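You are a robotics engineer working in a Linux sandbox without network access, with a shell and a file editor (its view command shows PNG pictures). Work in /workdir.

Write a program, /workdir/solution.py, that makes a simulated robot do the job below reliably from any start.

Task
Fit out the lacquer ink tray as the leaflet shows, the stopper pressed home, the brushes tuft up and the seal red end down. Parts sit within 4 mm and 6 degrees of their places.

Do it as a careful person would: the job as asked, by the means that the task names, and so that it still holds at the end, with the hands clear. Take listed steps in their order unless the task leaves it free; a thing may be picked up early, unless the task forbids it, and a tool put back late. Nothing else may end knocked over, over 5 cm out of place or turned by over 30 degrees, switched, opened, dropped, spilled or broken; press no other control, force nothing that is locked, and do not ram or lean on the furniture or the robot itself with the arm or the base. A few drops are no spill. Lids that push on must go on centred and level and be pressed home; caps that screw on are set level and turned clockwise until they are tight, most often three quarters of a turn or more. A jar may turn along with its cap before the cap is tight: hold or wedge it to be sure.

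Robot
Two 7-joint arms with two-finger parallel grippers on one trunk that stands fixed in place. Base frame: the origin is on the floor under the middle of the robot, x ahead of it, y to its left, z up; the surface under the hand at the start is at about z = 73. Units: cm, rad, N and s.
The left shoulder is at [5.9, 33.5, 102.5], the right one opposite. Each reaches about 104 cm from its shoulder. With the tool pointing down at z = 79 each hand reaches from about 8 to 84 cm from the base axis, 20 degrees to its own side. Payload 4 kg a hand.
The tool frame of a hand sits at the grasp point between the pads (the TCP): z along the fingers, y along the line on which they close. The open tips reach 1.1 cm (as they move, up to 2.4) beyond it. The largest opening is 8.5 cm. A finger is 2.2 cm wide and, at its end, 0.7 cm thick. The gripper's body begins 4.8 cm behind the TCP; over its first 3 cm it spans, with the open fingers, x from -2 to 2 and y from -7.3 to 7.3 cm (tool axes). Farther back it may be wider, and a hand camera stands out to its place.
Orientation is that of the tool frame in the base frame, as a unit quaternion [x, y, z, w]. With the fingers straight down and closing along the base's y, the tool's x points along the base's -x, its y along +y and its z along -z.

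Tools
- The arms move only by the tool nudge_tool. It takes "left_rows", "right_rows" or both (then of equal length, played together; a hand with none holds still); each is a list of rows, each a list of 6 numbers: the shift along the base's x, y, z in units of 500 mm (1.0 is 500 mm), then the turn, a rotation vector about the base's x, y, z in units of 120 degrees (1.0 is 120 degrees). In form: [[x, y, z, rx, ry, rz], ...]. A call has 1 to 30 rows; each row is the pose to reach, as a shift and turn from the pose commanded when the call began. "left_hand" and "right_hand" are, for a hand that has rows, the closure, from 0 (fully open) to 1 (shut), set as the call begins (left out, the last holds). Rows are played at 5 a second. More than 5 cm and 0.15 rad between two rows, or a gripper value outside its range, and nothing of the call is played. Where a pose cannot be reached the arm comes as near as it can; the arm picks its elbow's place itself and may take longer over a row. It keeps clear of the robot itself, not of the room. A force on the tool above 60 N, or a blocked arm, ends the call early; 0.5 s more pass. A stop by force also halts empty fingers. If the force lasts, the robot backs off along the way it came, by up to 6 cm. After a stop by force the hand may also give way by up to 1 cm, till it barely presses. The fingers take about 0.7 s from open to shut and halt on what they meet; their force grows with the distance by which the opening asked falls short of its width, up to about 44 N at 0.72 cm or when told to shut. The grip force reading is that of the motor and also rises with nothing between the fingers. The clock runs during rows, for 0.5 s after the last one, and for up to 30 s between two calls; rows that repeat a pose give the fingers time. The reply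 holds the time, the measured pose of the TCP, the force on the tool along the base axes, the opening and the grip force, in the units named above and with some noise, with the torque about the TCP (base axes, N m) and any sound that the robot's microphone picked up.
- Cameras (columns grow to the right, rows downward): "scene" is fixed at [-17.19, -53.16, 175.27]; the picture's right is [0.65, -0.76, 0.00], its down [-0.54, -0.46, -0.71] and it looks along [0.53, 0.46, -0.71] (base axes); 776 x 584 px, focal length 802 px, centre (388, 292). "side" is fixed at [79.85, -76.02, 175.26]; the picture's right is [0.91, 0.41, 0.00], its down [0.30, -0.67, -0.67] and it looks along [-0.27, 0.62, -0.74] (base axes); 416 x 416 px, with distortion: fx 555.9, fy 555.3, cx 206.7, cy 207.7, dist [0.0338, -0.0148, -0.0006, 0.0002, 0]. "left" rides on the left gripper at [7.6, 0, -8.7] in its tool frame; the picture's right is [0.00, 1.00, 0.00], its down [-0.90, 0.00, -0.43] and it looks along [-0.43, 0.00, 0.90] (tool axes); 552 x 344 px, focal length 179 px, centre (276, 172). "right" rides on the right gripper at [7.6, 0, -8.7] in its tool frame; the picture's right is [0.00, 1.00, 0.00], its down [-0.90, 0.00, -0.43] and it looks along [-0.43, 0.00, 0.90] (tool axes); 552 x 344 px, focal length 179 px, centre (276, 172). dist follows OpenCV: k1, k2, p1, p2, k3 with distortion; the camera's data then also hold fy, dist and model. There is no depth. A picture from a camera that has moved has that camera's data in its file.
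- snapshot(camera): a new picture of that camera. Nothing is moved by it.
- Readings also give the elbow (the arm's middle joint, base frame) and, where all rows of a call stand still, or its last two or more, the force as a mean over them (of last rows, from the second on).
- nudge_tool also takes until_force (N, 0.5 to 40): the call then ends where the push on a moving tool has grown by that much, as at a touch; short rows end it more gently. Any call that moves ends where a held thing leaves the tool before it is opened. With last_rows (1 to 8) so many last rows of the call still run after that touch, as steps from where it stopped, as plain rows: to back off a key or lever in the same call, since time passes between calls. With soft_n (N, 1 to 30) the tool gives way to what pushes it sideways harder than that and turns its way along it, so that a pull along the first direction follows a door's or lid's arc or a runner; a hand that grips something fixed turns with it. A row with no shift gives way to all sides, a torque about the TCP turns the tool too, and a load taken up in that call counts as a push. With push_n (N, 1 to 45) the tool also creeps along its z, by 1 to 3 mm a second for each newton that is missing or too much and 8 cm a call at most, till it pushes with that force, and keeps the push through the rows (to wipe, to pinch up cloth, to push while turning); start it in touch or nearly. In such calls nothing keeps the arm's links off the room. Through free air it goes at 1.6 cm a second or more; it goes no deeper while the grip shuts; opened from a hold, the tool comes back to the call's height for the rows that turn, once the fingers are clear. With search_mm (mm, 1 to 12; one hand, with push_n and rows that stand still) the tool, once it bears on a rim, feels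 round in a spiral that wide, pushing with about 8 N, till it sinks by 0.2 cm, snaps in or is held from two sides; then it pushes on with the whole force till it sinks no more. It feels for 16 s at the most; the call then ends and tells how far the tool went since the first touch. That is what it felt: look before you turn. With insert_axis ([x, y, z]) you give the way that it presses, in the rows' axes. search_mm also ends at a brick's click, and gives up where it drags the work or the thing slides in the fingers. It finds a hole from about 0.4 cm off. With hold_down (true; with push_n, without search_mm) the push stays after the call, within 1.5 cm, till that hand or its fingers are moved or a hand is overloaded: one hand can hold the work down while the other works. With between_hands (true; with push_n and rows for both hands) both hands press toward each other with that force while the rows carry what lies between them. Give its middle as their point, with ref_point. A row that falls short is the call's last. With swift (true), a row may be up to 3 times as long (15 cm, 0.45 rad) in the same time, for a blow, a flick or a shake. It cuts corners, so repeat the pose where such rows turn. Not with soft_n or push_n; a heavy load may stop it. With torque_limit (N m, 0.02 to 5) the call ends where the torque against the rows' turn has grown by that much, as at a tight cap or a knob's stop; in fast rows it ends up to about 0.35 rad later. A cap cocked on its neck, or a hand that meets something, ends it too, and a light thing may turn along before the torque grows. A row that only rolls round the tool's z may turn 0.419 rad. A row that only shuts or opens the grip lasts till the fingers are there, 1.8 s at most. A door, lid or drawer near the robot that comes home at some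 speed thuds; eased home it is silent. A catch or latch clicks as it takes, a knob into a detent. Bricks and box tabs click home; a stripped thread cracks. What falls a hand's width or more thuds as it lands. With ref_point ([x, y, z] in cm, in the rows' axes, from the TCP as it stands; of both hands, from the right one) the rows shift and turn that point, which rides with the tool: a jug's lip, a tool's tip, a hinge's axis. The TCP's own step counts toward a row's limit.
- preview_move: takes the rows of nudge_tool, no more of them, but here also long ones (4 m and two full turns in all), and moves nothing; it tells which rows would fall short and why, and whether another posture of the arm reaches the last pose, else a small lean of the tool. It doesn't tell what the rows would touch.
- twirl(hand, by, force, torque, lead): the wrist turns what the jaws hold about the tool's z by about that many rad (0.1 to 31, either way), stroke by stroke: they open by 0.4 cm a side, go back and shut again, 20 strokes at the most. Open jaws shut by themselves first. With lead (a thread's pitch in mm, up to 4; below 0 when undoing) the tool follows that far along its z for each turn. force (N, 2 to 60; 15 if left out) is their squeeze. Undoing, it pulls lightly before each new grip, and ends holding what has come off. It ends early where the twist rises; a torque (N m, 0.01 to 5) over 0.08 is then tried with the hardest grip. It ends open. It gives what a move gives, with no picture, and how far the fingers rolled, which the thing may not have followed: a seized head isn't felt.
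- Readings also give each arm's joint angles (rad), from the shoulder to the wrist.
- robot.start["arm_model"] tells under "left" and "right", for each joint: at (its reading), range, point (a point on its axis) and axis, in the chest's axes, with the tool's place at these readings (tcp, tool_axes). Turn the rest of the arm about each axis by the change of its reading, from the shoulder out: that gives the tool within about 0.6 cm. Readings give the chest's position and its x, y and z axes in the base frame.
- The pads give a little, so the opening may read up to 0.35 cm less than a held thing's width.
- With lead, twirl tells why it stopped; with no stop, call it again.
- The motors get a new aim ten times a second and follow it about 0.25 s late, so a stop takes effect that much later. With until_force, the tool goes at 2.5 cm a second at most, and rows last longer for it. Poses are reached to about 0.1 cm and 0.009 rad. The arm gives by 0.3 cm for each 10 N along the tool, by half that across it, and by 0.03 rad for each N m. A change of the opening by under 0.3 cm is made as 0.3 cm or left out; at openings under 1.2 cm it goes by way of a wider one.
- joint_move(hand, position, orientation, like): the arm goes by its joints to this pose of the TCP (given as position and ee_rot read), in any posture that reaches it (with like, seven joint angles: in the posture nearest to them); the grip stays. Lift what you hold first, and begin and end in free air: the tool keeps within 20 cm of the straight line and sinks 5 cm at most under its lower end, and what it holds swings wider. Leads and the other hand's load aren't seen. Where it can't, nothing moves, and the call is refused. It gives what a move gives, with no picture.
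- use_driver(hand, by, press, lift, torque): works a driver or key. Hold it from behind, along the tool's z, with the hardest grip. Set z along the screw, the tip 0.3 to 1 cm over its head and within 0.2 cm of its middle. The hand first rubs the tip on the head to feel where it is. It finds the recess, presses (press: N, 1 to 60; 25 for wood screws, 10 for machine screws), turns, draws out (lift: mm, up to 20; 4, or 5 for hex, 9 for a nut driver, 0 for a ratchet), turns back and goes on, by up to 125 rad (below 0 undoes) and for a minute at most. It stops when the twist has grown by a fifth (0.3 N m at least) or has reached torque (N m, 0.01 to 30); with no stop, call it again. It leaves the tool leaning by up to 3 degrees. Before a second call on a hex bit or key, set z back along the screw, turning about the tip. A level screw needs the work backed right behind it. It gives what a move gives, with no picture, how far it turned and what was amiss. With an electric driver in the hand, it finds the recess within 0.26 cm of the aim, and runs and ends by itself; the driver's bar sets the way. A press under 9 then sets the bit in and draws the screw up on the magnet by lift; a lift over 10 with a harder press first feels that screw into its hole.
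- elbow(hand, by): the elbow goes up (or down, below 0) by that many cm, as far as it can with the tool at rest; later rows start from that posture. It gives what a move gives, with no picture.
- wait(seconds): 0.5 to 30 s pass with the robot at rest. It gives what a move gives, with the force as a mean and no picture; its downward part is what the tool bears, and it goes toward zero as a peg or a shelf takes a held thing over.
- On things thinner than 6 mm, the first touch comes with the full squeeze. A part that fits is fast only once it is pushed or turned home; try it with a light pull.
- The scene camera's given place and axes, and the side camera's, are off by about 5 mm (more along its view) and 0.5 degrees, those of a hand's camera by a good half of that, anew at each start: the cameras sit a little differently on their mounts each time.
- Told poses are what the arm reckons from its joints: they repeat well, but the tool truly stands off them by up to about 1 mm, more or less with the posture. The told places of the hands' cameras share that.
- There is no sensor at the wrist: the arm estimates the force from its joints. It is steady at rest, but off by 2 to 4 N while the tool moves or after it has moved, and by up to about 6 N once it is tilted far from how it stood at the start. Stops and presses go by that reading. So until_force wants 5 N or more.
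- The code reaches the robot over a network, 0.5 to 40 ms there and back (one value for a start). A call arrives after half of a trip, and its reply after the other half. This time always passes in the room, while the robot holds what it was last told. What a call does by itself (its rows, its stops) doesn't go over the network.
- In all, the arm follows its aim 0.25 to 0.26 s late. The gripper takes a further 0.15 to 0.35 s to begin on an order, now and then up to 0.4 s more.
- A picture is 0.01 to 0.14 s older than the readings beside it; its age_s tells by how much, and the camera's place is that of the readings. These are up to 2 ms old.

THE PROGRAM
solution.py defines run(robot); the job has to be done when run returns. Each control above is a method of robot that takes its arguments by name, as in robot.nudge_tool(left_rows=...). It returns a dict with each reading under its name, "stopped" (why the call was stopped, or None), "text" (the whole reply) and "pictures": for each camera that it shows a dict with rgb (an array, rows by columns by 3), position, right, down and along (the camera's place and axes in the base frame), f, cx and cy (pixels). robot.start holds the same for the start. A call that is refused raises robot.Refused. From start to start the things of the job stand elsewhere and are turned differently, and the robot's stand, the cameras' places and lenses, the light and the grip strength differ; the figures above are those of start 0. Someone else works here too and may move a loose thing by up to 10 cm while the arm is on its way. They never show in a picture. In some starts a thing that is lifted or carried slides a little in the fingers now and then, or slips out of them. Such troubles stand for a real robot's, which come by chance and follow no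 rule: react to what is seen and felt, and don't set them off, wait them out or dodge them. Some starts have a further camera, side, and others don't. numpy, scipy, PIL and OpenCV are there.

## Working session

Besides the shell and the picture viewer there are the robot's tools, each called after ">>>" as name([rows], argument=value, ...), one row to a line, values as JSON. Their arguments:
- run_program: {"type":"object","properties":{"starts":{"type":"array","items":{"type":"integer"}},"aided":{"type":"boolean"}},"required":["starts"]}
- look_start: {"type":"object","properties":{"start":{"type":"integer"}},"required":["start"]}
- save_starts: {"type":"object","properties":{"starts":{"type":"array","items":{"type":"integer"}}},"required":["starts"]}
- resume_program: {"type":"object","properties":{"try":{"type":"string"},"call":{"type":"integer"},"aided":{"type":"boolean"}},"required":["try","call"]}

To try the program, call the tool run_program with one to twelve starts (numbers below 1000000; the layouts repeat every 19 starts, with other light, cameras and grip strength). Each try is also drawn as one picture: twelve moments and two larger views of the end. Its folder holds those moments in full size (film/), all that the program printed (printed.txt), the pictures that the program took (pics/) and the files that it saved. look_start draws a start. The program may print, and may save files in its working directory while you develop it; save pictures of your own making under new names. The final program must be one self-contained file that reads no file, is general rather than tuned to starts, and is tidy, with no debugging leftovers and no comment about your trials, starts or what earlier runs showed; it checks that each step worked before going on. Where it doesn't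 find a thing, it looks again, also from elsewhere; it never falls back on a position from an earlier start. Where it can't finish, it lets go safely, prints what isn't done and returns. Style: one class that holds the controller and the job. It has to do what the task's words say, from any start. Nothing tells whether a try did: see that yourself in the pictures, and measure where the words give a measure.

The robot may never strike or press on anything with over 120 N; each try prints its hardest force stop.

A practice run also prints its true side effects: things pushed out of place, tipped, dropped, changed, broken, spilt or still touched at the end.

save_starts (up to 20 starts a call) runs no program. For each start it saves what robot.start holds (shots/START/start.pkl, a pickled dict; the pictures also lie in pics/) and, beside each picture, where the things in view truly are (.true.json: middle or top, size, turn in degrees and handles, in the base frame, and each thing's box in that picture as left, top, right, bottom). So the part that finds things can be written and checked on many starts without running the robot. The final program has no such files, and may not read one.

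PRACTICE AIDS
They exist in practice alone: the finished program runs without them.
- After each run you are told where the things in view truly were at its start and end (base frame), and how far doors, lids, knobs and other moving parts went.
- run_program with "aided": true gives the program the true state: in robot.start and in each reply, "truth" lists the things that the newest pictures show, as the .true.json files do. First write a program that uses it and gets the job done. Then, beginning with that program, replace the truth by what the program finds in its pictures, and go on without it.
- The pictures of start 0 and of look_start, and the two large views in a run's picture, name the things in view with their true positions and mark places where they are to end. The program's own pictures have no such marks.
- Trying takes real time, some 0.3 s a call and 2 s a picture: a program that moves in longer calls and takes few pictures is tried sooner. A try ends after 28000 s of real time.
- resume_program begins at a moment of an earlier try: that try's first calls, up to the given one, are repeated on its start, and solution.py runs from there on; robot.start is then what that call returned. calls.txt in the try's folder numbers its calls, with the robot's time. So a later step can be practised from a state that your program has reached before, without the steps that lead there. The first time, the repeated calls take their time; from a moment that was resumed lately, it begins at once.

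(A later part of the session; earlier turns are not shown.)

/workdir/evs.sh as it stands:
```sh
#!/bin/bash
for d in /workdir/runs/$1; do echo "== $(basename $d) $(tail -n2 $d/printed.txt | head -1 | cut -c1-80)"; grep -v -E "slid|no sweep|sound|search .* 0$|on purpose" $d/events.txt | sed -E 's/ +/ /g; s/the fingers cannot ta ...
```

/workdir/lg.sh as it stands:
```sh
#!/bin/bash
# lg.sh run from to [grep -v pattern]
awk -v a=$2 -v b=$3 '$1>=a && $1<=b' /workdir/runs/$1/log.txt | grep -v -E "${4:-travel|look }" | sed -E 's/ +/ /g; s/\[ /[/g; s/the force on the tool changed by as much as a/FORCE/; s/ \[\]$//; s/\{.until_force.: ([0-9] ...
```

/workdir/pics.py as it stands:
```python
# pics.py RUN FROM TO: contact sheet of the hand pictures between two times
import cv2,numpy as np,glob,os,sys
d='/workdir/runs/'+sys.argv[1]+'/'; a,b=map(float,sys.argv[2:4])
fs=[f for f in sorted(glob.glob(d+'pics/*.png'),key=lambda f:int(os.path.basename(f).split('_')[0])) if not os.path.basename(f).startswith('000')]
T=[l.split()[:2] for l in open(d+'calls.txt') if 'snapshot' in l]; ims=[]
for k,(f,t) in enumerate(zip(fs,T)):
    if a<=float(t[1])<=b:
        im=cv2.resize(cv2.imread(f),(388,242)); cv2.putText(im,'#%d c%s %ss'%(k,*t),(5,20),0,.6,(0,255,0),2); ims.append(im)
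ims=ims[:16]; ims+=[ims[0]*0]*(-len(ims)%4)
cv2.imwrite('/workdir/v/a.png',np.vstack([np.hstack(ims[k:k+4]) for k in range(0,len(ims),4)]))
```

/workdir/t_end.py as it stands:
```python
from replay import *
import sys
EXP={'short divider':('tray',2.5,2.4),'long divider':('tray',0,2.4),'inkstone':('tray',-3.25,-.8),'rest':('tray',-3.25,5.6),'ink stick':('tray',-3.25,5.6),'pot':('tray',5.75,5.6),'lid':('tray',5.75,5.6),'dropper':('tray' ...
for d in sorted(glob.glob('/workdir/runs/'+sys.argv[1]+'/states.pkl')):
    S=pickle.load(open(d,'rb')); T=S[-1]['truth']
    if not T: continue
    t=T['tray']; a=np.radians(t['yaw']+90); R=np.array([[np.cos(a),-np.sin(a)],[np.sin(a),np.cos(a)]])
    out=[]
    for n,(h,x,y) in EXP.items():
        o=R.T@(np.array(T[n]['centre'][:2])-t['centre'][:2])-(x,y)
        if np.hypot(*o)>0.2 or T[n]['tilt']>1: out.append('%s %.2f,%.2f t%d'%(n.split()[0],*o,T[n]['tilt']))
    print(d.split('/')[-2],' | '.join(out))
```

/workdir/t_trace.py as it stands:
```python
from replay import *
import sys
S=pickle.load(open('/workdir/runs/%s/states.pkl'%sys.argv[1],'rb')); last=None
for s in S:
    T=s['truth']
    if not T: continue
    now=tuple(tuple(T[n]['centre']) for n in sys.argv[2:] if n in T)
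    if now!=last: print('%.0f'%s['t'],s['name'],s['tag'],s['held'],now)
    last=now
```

>>> run_program(starts=[159,160,161,162,163,164,165], aided=true)

```text
start 159: the program ran to its end; ended at 806 s after 460 calls; force stops 0; side effects: none; picture: runs/036_start159/film.png
truly, at the start (base frame, cm): short divider middle [66.5, -29.4, 74.6], turned -4.0 degrees; long divider middle [79.0, -8.0, 74.6], turned -90.0 degrees; purple inkstone middle [52.8, 9.5, 75.1], turned -75.0 degrees; ink stick rest middle [51.0, 21.5, 75.1], turned 39.0 degrees; vermilion ink stick middle [73.7, 8.2, 75.2], turned -23.0 degrees; copper water dropper middle [65.1, 6.3, 75.6], turned 156.0 degrees; seal paste pot middle [68.1, -39.9, 75.1], turned 107.0 degrees; blue porcelain lid middle [50.6, -40.2, 75.2], turned 140.0 degrees; walnut brush stand middle [60.0, -23.0, 75.7], turned -90.0 degrees; bamboo writing brush middle [75.0, -25.0, 83.8], turned -90.0 degrees; black writing brush middle [75.0, -31.0, 83.0], turned -90.0 degrees; red writing brush middle [75.0, -37.0, 82.1], turned -90.0 degrees; green stone seal middle [56.7, -34.1, 77.0], turned 12.0 degrees; brass stopper middle [62.8, 15.8, 74.6], turned -62.0 degrees; lacquer ink tray middle [61.0, -8.0, 74.9], turned -90.0 degrees; ink kit board middle [65.0, -8.0, 75.0], turned -90.0 degrees
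truly, at the end (base frame, cm): short divider middle [63.6, -5.7, 75.2], turned -90.0 degrees; long divider middle [61.1, -5.7, 75.2], turned 0.0 degrees; purple inkstone middle [57.9, -9.0, 75.7], turned -90.0 degrees; ink stick rest middle [58.0, -2.5, 75.7], turned 90.0 degrees; vermilion ink stick middle [58.0, -2.4, 77.1], turned -90.0 degrees; copper water dropper middle [66.8, -9.0, 76.2], turned -91.0 degrees; seal paste pot middle [66.8, -2.5, 75.7], turned -178.0 degrees; blue porcelain lid middle [66.9, -2.5, 77.7], turned 154.0 degrees; walnut brush stand middle [61.0, -14.6, 76.3], turned -90.0 degrees; bamboo writing brush middle [67.3, -14.6, 84.9], turned -75.0 degrees; black writing brush middle [63.0, -14.5, 84.1], turned -75.0 degrees; red writing brush middle [58.8, -14.6, 83.2], turned -60.0 degrees; green stone seal middle [54.6, -14.6, 78.5], turned -1.0 degrees; brass stopper middle [66.8, -8.9, 78.4], turned 84.0 degrees; striped cloth middle [66.5, 41.3, 75.7], its own corners [[76.4, 46.1, 74.8], [79.6, 41.6, 74.4], [57.5, 29.5, 73.0], [56.9, 46.4, 73.0]], 29% lying open; cloth box middle [60.0, 76.5, 75.5], turned -90.0 degrees
The ink tray is fitted out.
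12 events, t 805.6 cpu 149 MB 284

start 160: the program ran to its end; ended at 782 s after 449 calls; force stops 0; side effects: none; picture: runs/036_start160/film.png
truly, at the start (base frame, cm): short divider middle [75.0, -8.0, 74.6], turned -90.0 degrees; long divider middle [79.0, -8.0, 74.6], turned -90.0 degrees; purple inkstone middle [57.5, 8.5, 75.1], turned -90.0 degrees; ink stick rest middle [53.8, 20.2, 75.1], turned -68.0 degrees; vermilion ink stick middle [76.7, 13.2, 75.0], turned 121.0 degrees; copper water dropper middle [71.5, 22.0, 75.6], turned 77.0 degrees; seal paste pot middle [66.4, -41.3, 75.1], turned 78.0 degrees; blue porcelain lid middle [54.8, -29.8, 75.2], turned -156.0 degrees; walnut brush stand middle [60.0, -23.0, 75.7], turned -90.0 degrees; bamboo writing brush middle [75.0, -25.0, 83.8], turned -90.0 degrees; black writing brush middle [75.0, -31.0, 83.0], turned -90.0 degrees; red writing brush middle [75.0, -37.0, 82.1], turned -90.0 degrees; green stone seal middle [51.3, -39.4, 77.0], turned -55.0 degrees; brass stopper middle [72.8, 5.6, 74.6], turned 58.0 degrees; lacquer ink tray middle [61.0, -8.0, 74.9], turned -90.0 degrees; ink kit board middle [65.0, -8.0, 75.0], turned -90.0 degrees
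truly, at the end (base frame, cm): short divider middle [63.5, -5.6, 75.2], turned -90.0 degrees; long divider middle [60.9, -5.6, 75.2], turned 0.0 degrees; purple inkstone middle [57.8, -8.7, 75.7], turned -90.0 degrees; ink stick rest middle [57.7, -2.3, 75.7], turned -90.0 degrees; vermilion ink stick middle [57.6, -2.4, 77.1], turned -90.0 degrees; copper water dropper middle [66.7, -8.8, 76.2], turned -90.0 degrees; seal paste pot middle [66.6, -2.4, 75.7], turned 152.0 degrees; blue porcelain lid middle [66.6, -2.4, 77.7], turned -142.0 degrees; walnut brush stand middle [61.0, -14.6, 76.3], turned -90.0 degrees; bamboo writing brush middle [67.3, -14.6, 84.9], turned -90.0 degrees; black writing brush middle [63.1, -14.5, 84.1], turned -75.0 degrees; red writing brush middle [59.0, -14.6, 83.2], turned -60.0 degrees; green stone seal middle [54.7, -14.6, 78.5], turned 180.0 degrees; brass stopper middle [66.7, -8.7, 78.4], turned 96.0 degrees; striped cloth middle [66.5, 41.3, 75.7], its own corners [[76.4, 46.1, 74.8], [79.6, 41.6, 74.4], [57.5, 29.5, 73.0], [56.9, 46.4, 73.0]], 29% lying open; cloth box middle [60.0, 76.5, 75.5], turned -90.0 degrees
The ink tray is fitted out.
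12 events, t 781.9 cpu 149 MB 294

start 161: the program ran to its end; ended at 762 s after 428 calls; force stops 0; side effects: none; picture: runs/036_start161/film.png
truly, at the start (base frame, cm): short divider middle [65.0, -3.0, 74.6], turned -90.0 degrees; long divider middle [69.0, -3.0, 74.6], turned -90.0 degrees; purple inkstone middle [40.0, 13.2, 75.1], turned -174.0 degrees; ink stick rest middle [41.4, 26.9, 75.1], turned -169.0 degrees; vermilion ink stick middle [52.7, 13.3, 74.6], turned 23.0 degrees; copper water dropper middle [58.0, 26.0, 75.6], turned -173.0 degrees; seal paste pot middle [70.7, -35.3, 75.1], turned 42.0 degrees; blue porcelain lid middle [55.3, -33.9, 75.2], turned 26.0 degrees; walnut brush stand middle [47.0, -21.1, 75.7], turned 64.0 degrees; bamboo writing brush middle [65.0, -20.0, 83.8], turned -90.0 degrees; black writing brush middle [65.0, -26.0, 83.0], turned -90.0 degrees; red writing brush middle [65.0, -32.0, 82.1], turned -90.0 degrees; green stone seal middle [48.9, -33.5, 77.0], turned -9.0 degrees; brass stopper middle [50.0, 23.6, 74.6], turned -26.0 degrees; lacquer ink tray middle [51.0, -3.0, 74.9], turned -90.0 degrees; ink kit board middle [55.0, -3.0, 75.0], turned -90.0 degrees
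truly, at the end (base frame, cm): short divider middle [53.6, -0.6, 75.2], turned -90.0 degrees; long divider middle [51.0, -0.6, 75.2], turned 0.0 degrees; purple inkstone middle [47.8, -3.8, 75.7], turned -89.0 degrees; ink stick rest middle [47.8, 2.6, 75.7], turned 90.0 degrees; vermilion ink stick middle [47.7, 2.5, 77.1], turned -90.0 degrees; copper water dropper middle [56.8, -3.9, 76.2], turned -91.0 degrees; seal paste pot middle [56.9, 2.5, 75.7], turned 87.0 degrees; blue porcelain lid middle [56.9, 2.6, 77.7], turned 57.0 degrees; walnut brush stand middle [51.0, -9.4, 76.3], turned -90.0 degrees; bamboo writing brush middle [57.4, -9.4, 84.9], turned -90.0 degrees; black writing brush middle [53.1, -9.4, 84.1], turned -75.0 degrees; red writing brush middle [49.0, -9.4, 83.2], turned 90.0 degrees; green stone seal middle [44.7, -9.4, 78.5], turned 180.0 degrees; brass stopper middle [56.8, -3.8, 78.4], turned 65.0 degrees; striped cloth middle [56.5, 46.3, 75.7], its own corners [[66.4, 51.1, 74.8], [69.6, 46.6, 74.4], [47.5, 34.5, 73.0], [46.9, 51.4, 73.0]], 29% lying open; cloth box middle [50.0, 81.5, 75.5], turned -90.0 degrees
The ink tray is fitted out.
10 events, t 762.3 cpu 141 MB 284

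start 162: the program ran to its end; ended at 2206 s after 984 calls; force stops 0; side effects: none; picture: runs/036_start162/film.png
truly, at the start (base frame, cm): short divider middle [58.2, 6.5, 74.6], turned 91.0 degrees; long divider middle [64.0, 2.0, 74.6], turned -90.0 degrees; purple inkstone middle [38.1, 16.3, 75.1], turned -85.0 degrees; ink stick rest middle [43.0, 32.8, 75.1], turned 26.0 degrees; vermilion ink stick middle [52.6, 28.2, 74.6], turned -40.0 degrees; copper water dropper middle [33.3, 30.2, 75.5], turned 6.0 degrees; seal paste pot middle [35.2, -28.6, 75.1], turned -178.0 degrees; blue porcelain lid middle [50.8, -32.5, 74.8], turned 87.0 degrees; walnut brush stand middle [45.0, -13.0, 75.7], turned -90.0 degrees; bamboo writing brush middle [60.0, -15.0, 83.8], turned -90.0 degrees; black writing brush middle [60.0, -21.0, 83.0], turned -90.0 degrees; red writing brush middle [60.0, -27.0, 82.1], turned -90.0 degrees; green stone seal middle [57.6, -23.9, 77.0], turned 4.0 degrees; brass stopper middle [30.3, 23.4, 73.7], turned -122.0 degrees; lacquer ink tray middle [46.0, 2.0, 74.9], turned -90.0 degrees; ink kit board middle [50.0, 2.0, 75.0], turned -90.0 degrees
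truly, at the end (base frame, cm): short divider middle [48.6, 4.4, 75.2], turned 90.0 degrees; long divider middle [46.1, 4.4, 75.2], turned 0.0 degrees; purple inkstone middle [42.8, 1.3, 75.7], turned -89.0 degrees; ink stick rest middle [42.8, 7.5, 75.7], turned -90.0 degrees; vermilion ink stick middle [42.8, 7.4, 77.1], turned -90.0 degrees; copper water dropper middle [51.6, 1.2, 76.2], turned -90.0 degrees; seal paste pot middle [51.9, 7.6, 75.7], turned -118.0 degrees; blue porcelain lid middle [51.8, 7.7, 77.7], turned 148.0 degrees; walnut brush stand middle [46.2, -4.5, 76.3], turned -90.0 degrees; bamboo writing brush middle [52.5, -4.5, 84.9], turned -74.0 degrees; black writing brush middle [47.3, 51.7, 73.7], turned -176.0 degrees; red writing brush middle [60.0, -27.0, 82.1], turned -90.0 degrees; green stone seal middle [45.7, -19.2, 77.0], turned 0.0 degrees; brass stopper middle [51.6, 1.3, 78.4], turned 52.0 degrees; striped cloth middle [51.0, 51.7, 75.0], its own corners [[61.6, 56.1, 75.8], [63.6, 51.1, 74.9], [41.8, 40.1, 73.0], [42.1, 58.6, 74.9]], 30% lying open
88 events, t 2206.5 cpu 656 MB 320

start 163: the program ran to its end; ended at 1153 s after 624 calls; force stops 0; side effects: none; picture: runs/036_start163/film.png
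truly, at the start (base frame, cm): short divider middle [55.0, -3.0, 74.6], turned -90.0 degrees; long divider middle [59.0, -3.0, 74.6], turned -90.0 degrees; purple inkstone middle [37.5, 13.5, 75.1], turned -90.0 degrees; ink stick rest middle [38.9, 25.9, 75.1], turned -48.0 degrees; vermilion ink stick middle [51.5, 18.2, 74.6], turned 93.0 degrees; copper water dropper middle [57.9, 28.6, 75.6], turned 98.0 degrees; seal paste pot middle [36.0, -24.7, 75.1], turned 83.0 degrees; blue porcelain lid middle [45.4, -28.0, 75.2], turned 136.0 degrees; walnut brush stand middle [40.0, -18.0, 75.7], turned -90.0 degrees; bamboo writing brush middle [55.0, -20.0, 83.8], turned -90.0 degrees; black writing brush middle [55.0, -26.0, 83.0], turned -90.0 degrees; red writing brush middle [55.0, -32.0, 82.1], turned -90.0 degrees; green stone seal middle [29.1, -32.8, 77.0], turned 79.0 degrees; brass stopper middle [60.5, 13.7, 74.6], turned 5.0 degrees; ink tray leaflet middle [72.8, -3.0, 86.3], turned -90.0 degrees; ink kit board middle [45.0, -3.0, 75.0], turned -90.0 degrees
truly, at the end (base frame, cm): short divider middle [43.6, -0.7, 75.2], turned -90.0 degrees; long divider middle [41.0, -0.6, 75.2], turned 0.0 degrees; purple inkstone middle [37.9, -3.8, 75.7], turned -90.0 degrees; ink stick rest middle [37.9, 2.6, 75.7], turned -90.0 degrees; vermilion ink stick middle [37.9, 2.6, 77.1], turned -90.0 degrees; copper water dropper middle [46.8, -3.8, 76.2], turned -91.0 degrees; seal paste pot middle [46.9, 2.6, 75.7], turned 94.0 degrees; blue porcelain lid middle [46.9, 2.6, 77.7], turned 138.0 degrees; walnut brush stand middle [41.2, -9.6, 76.3], turned -90.0 degrees; bamboo writing brush middle [47.5, -9.6, 84.9], turned -90.0 degrees; black writing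 brush middle [43.2, -9.6, 84.1], turned -15.0 degrees; red writing brush middle [38.9, -9.7, 83.3], turned 44.0 degrees; green stone seal middle [34.9, -9.6, 78.5], turned -90.0 degrees; brass stopper middle [46.8, -3.7, 78.4], turned 75.0 degrees; striped cloth middle [46.5, 46.3, 75.7], its own corners [[56.4, 51.1, 74.8], [59.6, 46.6, 74.4], [37.5, 34.5, 73.0], [36.9, 51.4, 73.0]], 29% lying open
The ink tray is fitted out.
26 events, t 1153.0 cpu 258 MB 299

start 164: the program ran to its end; ended at 790 s after 443 calls; force stops 0; side effects: none; picture: runs/036_start164/film.png
truly, at the start (base frame, cm): short divider middle [64.7, -22.3, 74.6], turned -98.0 degrees; long divider middle [64.0, 2.0, 74.6], turned -90.0 degrees; purple inkstone middle [35.6, 21.9, 75.1], turned 95.0 degrees; ink stick rest middle [41.0, 32.8, 75.1], turned -66.0 degrees; vermilion ink stick middle [52.5, 19.9, 74.6], turned -19.0 degrees; copper water dropper middle [45.6, 16.2, 75.6], turned -9.0 degrees; seal paste pot middle [38.5, -24.9, 75.1], turned 150.0 degrees; blue porcelain lid middle [47.0, -30.1, 75.2], turned -178.0 degrees; walnut brush stand middle [43.1, -12.0, 75.7], turned -80.0 degrees; bamboo writing brush middle [60.0, -15.0, 83.8], turned -90.0 degrees; black writing brush middle [60.0, -21.0, 83.0], turned -90.0 degrees; red writing brush middle [60.0, -27.0, 82.1], turned -90.0 degrees; green stone seal middle [64.4, -10.0, 77.0], turned -82.0 degrees; brass stopper middle [57.7, 17.0, 74.6], turned -170.0 degrees; lacquer ink tray middle [46.0, 2.0, 74.9], turned -90.0 degrees; ink kit board middle [50.0, 2.0, 75.0], turned -90.0 degrees
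truly, at the end (base frame, cm): short divider middle [48.5, 4.3, 75.2], turned -90.0 degrees; long divider middle [46.0, 4.2, 75.2], turned 0.0 degrees; purple inkstone middle [42.9, 0.9, 75.7], turned -90.0 degrees; ink stick rest middle [42.8, 7.3, 75.7], turned -90.0 degrees; vermilion ink stick middle [42.9, 7.3, 77.1], turned -90.0 degrees; copper water dropper middle [51.6, 0.9, 76.2], turned -90.0 degrees; seal paste pot middle [51.8, 7.4, 75.7], turned 136.0 degrees; blue porcelain lid middle [51.8, 7.4, 77.7], turned -162.0 degrees; walnut brush stand middle [46.1, -4.6, 76.3], turned -90.0 degrees; bamboo writing brush middle [52.4, -4.6, 84.9], turned -75.0 degrees; black writing brush middle [48.2, -4.6, 84.1], turned -65.0 degrees; red writing brush middle [44.0, -4.6, 83.2], turned 75.0 degrees; green stone seal middle [39.8, -4.6, 78.5], turned -90.0 degrees; brass stopper middle [51.6, 1.0, 78.4], turned -36.0 degrees; striped cloth middle [51.5, 51.3, 75.7], its own corners [[61.4, 56.1, 74.8], [64.6, 51.6, 74.4], [42.5, 39.5, 73.0], [41.9, 56.4, 73.0]], 29% lying open
The ink tray is fitted out.
11 events, t 789.5 cpu 166 MB 292

start 165: the program ran to its end; ended at 793 s after 437 calls; force stops 0; side effects: none; picture: runs/036_start165/film.png
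truly, at the start (base frame, cm): short divider middle [70.0, -3.0, 74.6], turned -90.0 degrees; long divider middle [74.0, -3.0, 74.6], turned -90.0 degrees; purple inkstone middle [47.1, 14.7, 75.1], turned 93.0 degrees; ink stick rest middle [50.1, 23.9, 75.1], turned 78.0 degrees; vermilion ink stick middle [68.7, 15.5, 75.2], turned 64.0 degrees; copper water dropper middle [62.7, 27.9, 75.6], turned -110.0 degrees; seal paste pot middle [63.9, -36.8, 74.9], turned 171.0 degrees; blue porcelain lid middle [44.5, -27.8, 75.2], turned -81.0 degrees; walnut brush stand middle [49.6, -17.0, 75.7], turned 94.0 degrees; bamboo writing brush middle [70.0, -20.0, 83.8], turned -90.0 degrees; black writing brush middle [70.0, -26.0, 83.0], turned -90.0 degrees; red writing brush middle [70.0, -32.0, 82.1], turned -90.0 degrees; green stone seal middle [62.4, -16.0, 77.0], turned -80.0 degrees; brass stopper middle [79.2, 29.6, 73.7], turned -55.0 degrees; lacquer ink tray middle [56.0, -3.0, 74.9], turned -90.0 degrees; ink kit board middle [60.0, -3.0, 75.0], turned -90.0 degrees
truly, at the end (base frame, cm): short divider middle [58.6, -0.6, 75.2], turned -90.0 degrees; long divider middle [56.0, -0.6, 75.2], turned 0.0 degrees; purple inkstone middle [53.0, -3.7, 75.7], turned -90.0 degrees; ink stick rest middle [52.8, 2.6, 75.7], turned 91.0 degrees; vermilion ink stick middle [52.8, 2.6, 77.1], turned -90.0 degrees; copper water dropper middle [61.8, -4.0, 76.2], turned -90.0 degrees; seal paste pot middle [61.8, 2.6, 75.7], turned -178.0 degrees; blue porcelain lid middle [61.7, 2.6, 77.7], turned -65.0 degrees; walnut brush stand middle [56.1, -9.5, 76.3], turned -90.0 degrees; bamboo writing brush middle [62.4, -9.5, 84.9], turned -90.0 degrees; black writing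 brush middle [58.1, -9.5, 84.1], turned -75.0 degrees; red writing brush middle [53.9, -9.5, 83.2], turned 105.0 degrees; green stone seal middle [49.7, -9.5, 78.5], turned 180.0 degrees; brass stopper middle [61.8, -3.9, 78.4], turned 57.0 degrees; striped cloth middle [61.5, 46.3, 75.7], its own corners [[71.4, 51.1, 74.8], [74.6, 46.6, 74.4], [52.5, 34.5, 73.0], [51.9, 51.4, 73.0]], 29% lying open; cloth box middle [55.0, 81.5, 75.5], turned -90.0 degrees
The ink tray is fitted out.
13 events, t 792.6 cpu 151 MB 294
```

```bash
cd /workdir; ./evs.sh '036*' | cut -c1-900; ./py t_end.py '036*' | cut -c1-200; ./py t_trace.py 036_start162 "black brush" | cut -c1-100 | head -40
```

```text
== 036_start159 The ink tray is fitted out.
165 probes long 2|410 probes stopper 8|443 unseated dropper|450 unseated dropper|762 unseated dropper
== 036_start160 The ink tray is fitted out.
160 probes long 4|357 set down stopper|696 probes red 2
== 036_start161 The ink tray is fitted out.
356 probes stopper 2|391 unseated dropper|404 unseated dropper|416 unseated dropper
== 036_start162 88 events, t 2206.5 cpu 656 MB 320
167 FAIL inkstone SLIP|304 twin wrong dropper False 8|401 probes dropper 12|401 FAIL dropper it does not go in|402 set down dropper|469 FAIL dropper SLIP|654 probes ink stick 2|774 FAIL black SLIP|798 FAIL black the arm does not get there|803 FAIL black the arm does not get there|852 aside seal|888 set down seal|909 aside seal|943 set down seal|961 aside seal|993 set down seal|1009 aside seal|1044 set down seal|1060 aside seal|1092 set down seal|1108 FAIL black it does not stay in its place|1120 aside seal|1150 set down seal|1167 aside seal|1200 set down seal|1216 aside seal|1249 set down seal|1265 aside seal|1298 set down seal|1314 aside seal|1345 set down seal|1361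 aside seal|1393 set down seal|1409 FAIL black it does not stay in its place|1424 aside seal|1454 set down seal|1470 aside seal|1503 set down seal|1519 aside seal|1552 set down seal|1567 aside seal|1600 set down seal|1616 asi
== 036_start163 The ink tray is fitted out.
139 probes long 4|360 set down stopper|364 FAIL stopper SLIP|384 aside ink stick|442 set down ink stick|529 probes stopper 12|529 FAIL stopper it does not go in|531 set down stopper|666 unseated dropper|678 unseated dropper|690 unseated dropper|944 probes red 4|955 unseated red|1084 unseated red|1093 unseated red|1103 unseated red
== 036_start164 The ink tray is fitted out.
94 set down short|165 FAIL long SLIP|215 probes long 2|421 set down stopper
== 036_start165 The ink tray is fitted out.
334 set down stopper|380 probes stopper 2|403 unseated dropper|696 probes seal 4|713 unseated dropper|722 unseated dropper|725 unseated dropper
036_start159 black -0.20,0.10 t0 | red -0.20,0.00 t0 | seal -0.20,0.00 t0
036_start160 
036_start161 
036_start162 ink 0.05,-0.20 t0 | stand 0.20,0.00 t0 | bamboo 0.20,0.00 t0 | black -0.80,56.20 t89 | red 16.10,-22.50 t0 | seal 6.00,-14.70 t0
036_start163 red -0.10,-0.20 t1
036_start164 
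036_start165 inkstone 0.25,0.10 t0 | dropper 0.05,-0.20 t0
0  find_tray None ((60.0, -21.0, 83.0),)
785 black brush peek None ((47.3, 51.7, 73.7),)
```

View /workdir/runs/036_start162/film.png

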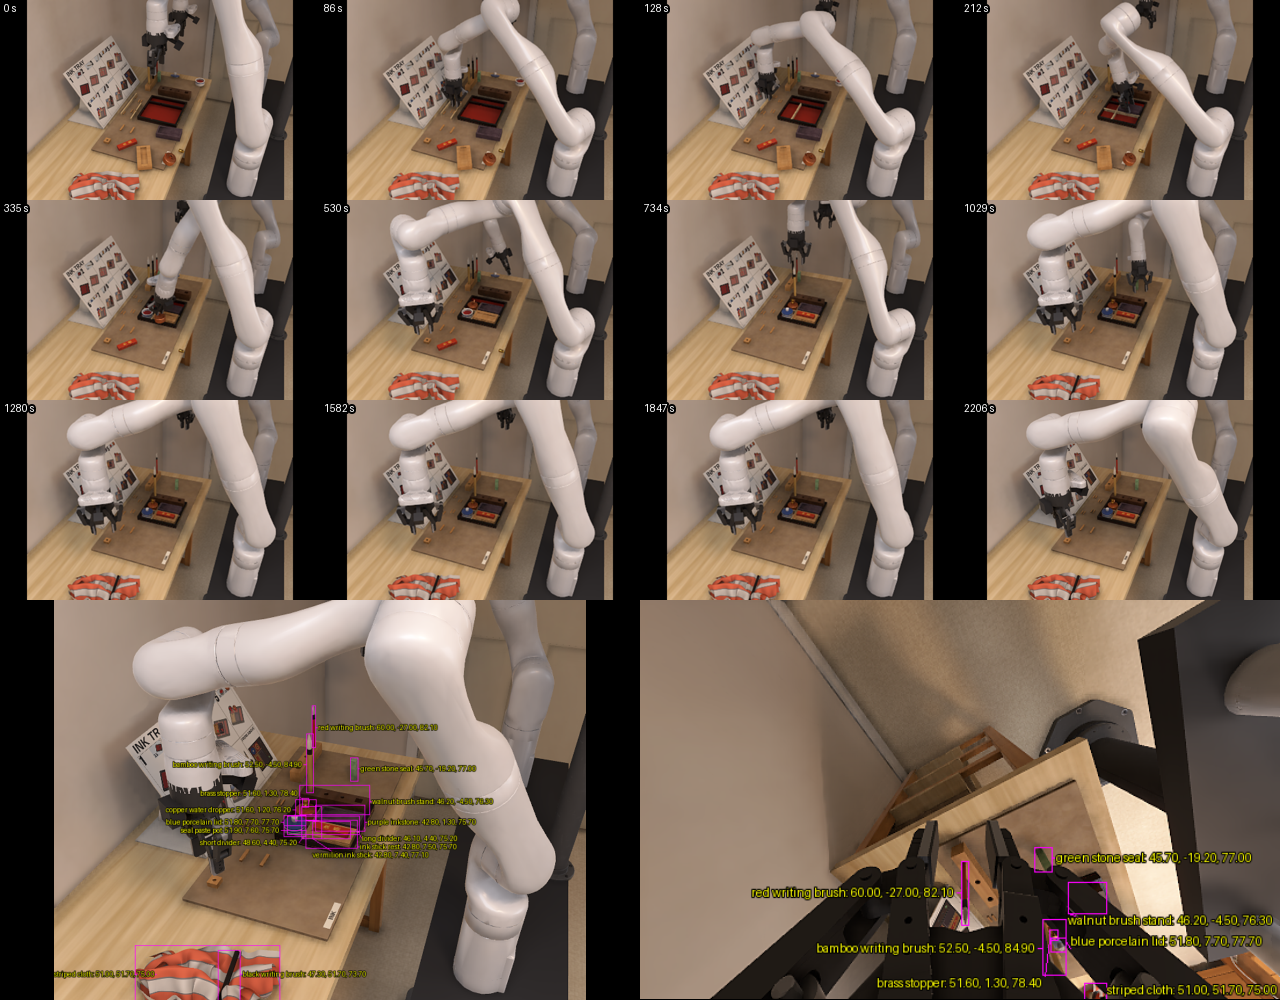

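```bash
cd /workdir && W=200 ./lg.sh 036_start162 755 856 "trim" | cut -c1-175; python pics.py 036_start162 760 856
```

```text
 756 travel l [60.17 -20.49 86.26] [-0.13 -0.48 -0.87] miss [-0.04 -0.05 -0.01] [1. -0. -3.] q [0.68 1.18 0.41 0.59 -0.92 1.33 -1.66] [-0.16 1.22 -1.87] c 0.0
 756 look 104 approach l
 756 track black brush True [0.71 0.63 0.71 0.63 0.63] err [-0.01 -0.12 -0.01] yaw 0.0 tilt 0.0/0
 756 resolve black brush True err [-0.01 -0.12 -0.01] yaw 0.0 tilt 0.0/0
 756 take black brush left cost 1.6 lean 30 gap 2.6 grasp [-0.7 0. 8.97] [0.5 0. -0.87] err [-0.01 -0.12 -0.01] yaw 0.0 tilt 0.0/0
 760 nudge l u8 [60.16 -20.49 83.26] F [-0.4, -1.0, -1.1] gap 2.63 0.1
 762 held 0.97 40.6 [0.2, -1.4, -1.9]
 762 !! no sweep black brush held 
 762 from [60.21 -20.43 84.79] [-0.13 -0.48 -0.87] [0.696, 1.196, 0.442, 0.616, -0.951, 1.316, -1.634] to [47.94 -5.07 89.59] [0.25 0.43 -0.87]
 774 joint l {} [52.4 34.83 107.56] F [-0.2, -1.0, -2.1] gap 0.0 28.7 the held thing left the tool; the commanded p [('heard', 'thud')]
 774 !! sound thud
 774 !! FAIL black brush it slipped from the fingers
 776 === attempt black brush
 776 !! search black brush 0
 776 !! no sweep black brush 
 776 from [52.43 34.71 110.44] [-0.11 0.49 -0.86] [0.068, 0.534, -0.36, 1.122, 0.616, 1.819, 0.991] to [50.71 30.28 90.47] [0.09 0.33 -0.94]
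 776 !! no sweep black brush 
 776 from [52.43 34.71 110.44] [-0.11 0.49 -0.86] [0.068, 0.534, -0.36, 1.122, 0.616, 1.819, 0.991] to [46.46 40.15 111.25] [-0.11 0.49 -0.86]
 779 joint l {} [52.77 35.23 108.91] F [-0.3, -0.7, -2.3] gap 0.0 29.2
 785 travel l [50.71 30.28 90.47] [0.09 0.33 -0.94] miss [0.02 0.03 -0. ] [0. -2. 0.] q [-0.14 0.59 -0.66 1.76 0.78 1.13 0.96] [0.77 1.11 0.97] c 0.0
 785 look 105 peek l
 785 !! no sweep black brush 
 785 from [50.69 30.25 90.47] [0.09 0.33 -0.94] [-0.143, 0.588, -0.661, 1.756, 0.784, 1.126, 0.956] to [57.01 38.04 90.47] [-0.3 -0.17 -0.94]
 798 joint l {} [40.83 19.73 108.88] F [-0.1, -1.4, -2.6] gap 4.97 0.0
 798 !! no sweep black brush 
 798 from [40.83 19.73 108.88] [-0.3 -0.17 -0.94] [-0.253, 0.405, -0.663, 1.36, -0.033, 1.676, -0.916] to [57.01 38.04 90.47] [-0.3 -0.17 -0.94]
 798 !! FAIL black brush the arm does not get there
 799 === attempt black brush
 799 !! search black brush 0
 799 !! no sweep black brush 
 799 from [40.84 19.7 111.94] [-0.3 -0.17 -0.94] [-0.239, 0.396, -0.66, 1.272, -0.042, 1.766, -0.93] to [55.08 40.08 90.47] [-0.17 -0.3 -0.94]
 803 joint l {} [44.7 15.82 108.92] F [-0.7, -0.9, -1.1] gap 4.97 0.0
 803 !! no sweep black brush 
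 803 from [44.7 15.82 108.92] [-0.17 -0.29 -0.94] [-0.251, 0.401, -0.661, 1.361, -0.101, 1.51, -1.419] to [55.08 40.08 90.47] [-0.17 -0.3 -0.94]
 803 !! FAIL black brush the arm does not get there
 804 === attempt black brush
 804 !! search black brush 0
 810 travel l [50. 46. 100.] [0. 0. -1.] miss [-0.01 0.02 -0.03] [3. 1. 4.] q [-0.51 0.42 -0.33 1.5 0.14 1.24 -1.93] [0.31 1.27 -2.08] c 0.0
 815 travel r [43.82 21.16 90.56] [0.17 0.3 -0.94] miss [0.07 -0.02 0.03] [6. -3. 2.] q [0.43 1.03 -1.18 1.3 1.12 1.1 2.56] [0.87 0.94 2.68] c 0.2
 815 look 106 peek r
 827 travel r [56.04 20.76 94.47] [-0.17 0.62 -0.77] miss [-0.12 0.03 -0.07] [-3. -1. -2.] q [0.41 1.01 -0.42 0.84 -0.34 1.1 -1.78] [-0.35 1.1 -1.78] c 0.0
 827 look 107 peek r
 827 find black brush 3 q 0.49 m 50 err [5.39 -6.73 0.14] yaw 0.0 tilt 91.9/89
 837 travel r [50. -46. 100.] [0. 0. -1.] miss [-0.01 0.02 0.03] [-2. -1. 2.] q [-0.24 0.39 0.07 1.51 -0.03 1.24 -1.78] [0.31 1.27 -2.08] c 0.0
 839 travel l [54.43 42.26 87.5 ] [0.17 -0.3 -0.94] miss [0.02 0.02 -0.02] [-1. 2. -1.] q [-0.7 0.64 -0.46 1.7 -0.1 0.79 -1.69] [-0.01 0.79 -1.77] c 0.0
 839 look 108 peek l
 839 track black brush True [0.64 0.15 0.15 0.64 0.64 0.15] err [0.91 -1.39 8.46] yaw 0.0 tilt 1.5/89
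 839 resolve black brush True err [0.91 -1.39 8.46] yaw 0.0 tilt 1.5/89
 846 travel l [47.81 50.94 86.97] [0.27 -0.44 -0.85] miss [-0.07 0.01 0.07] [5. -2. 2.] q [-1.11 0.71 -0.55 1.75 -0.26 0.85 -1.25] [-0.27 0.85 -1.24] c 0.0
 846 look 109 approach l
 846 track black brush True [0.63 0.13 0.13 0.63 0.63 0.13] err [0.1 -0.09 -0.2 ] yaw 0.0 tilt 90.0/89
 852 travel l [44.25 52.3 87.16] [-0.33 0.09 -0.94] miss [0.05 -0.03 -0.06] [1. 4. 5.] q [-0.8 0.84 -0.83 1.53 0.7 1.42 0.06] [0.5 1.31 0.22] c 0.0
 852 look 110 peek l
 852 track black brush True [0.4 0.52 0.52 0.52 0.52] err [-0.01 0.01 0.04] yaw 0.0 tilt 88.5/89
 852 resolve black brush True err [-0.01 0.01 0.04] yaw 0.0 tilt 88.5/89
 852 !! aside seal
```

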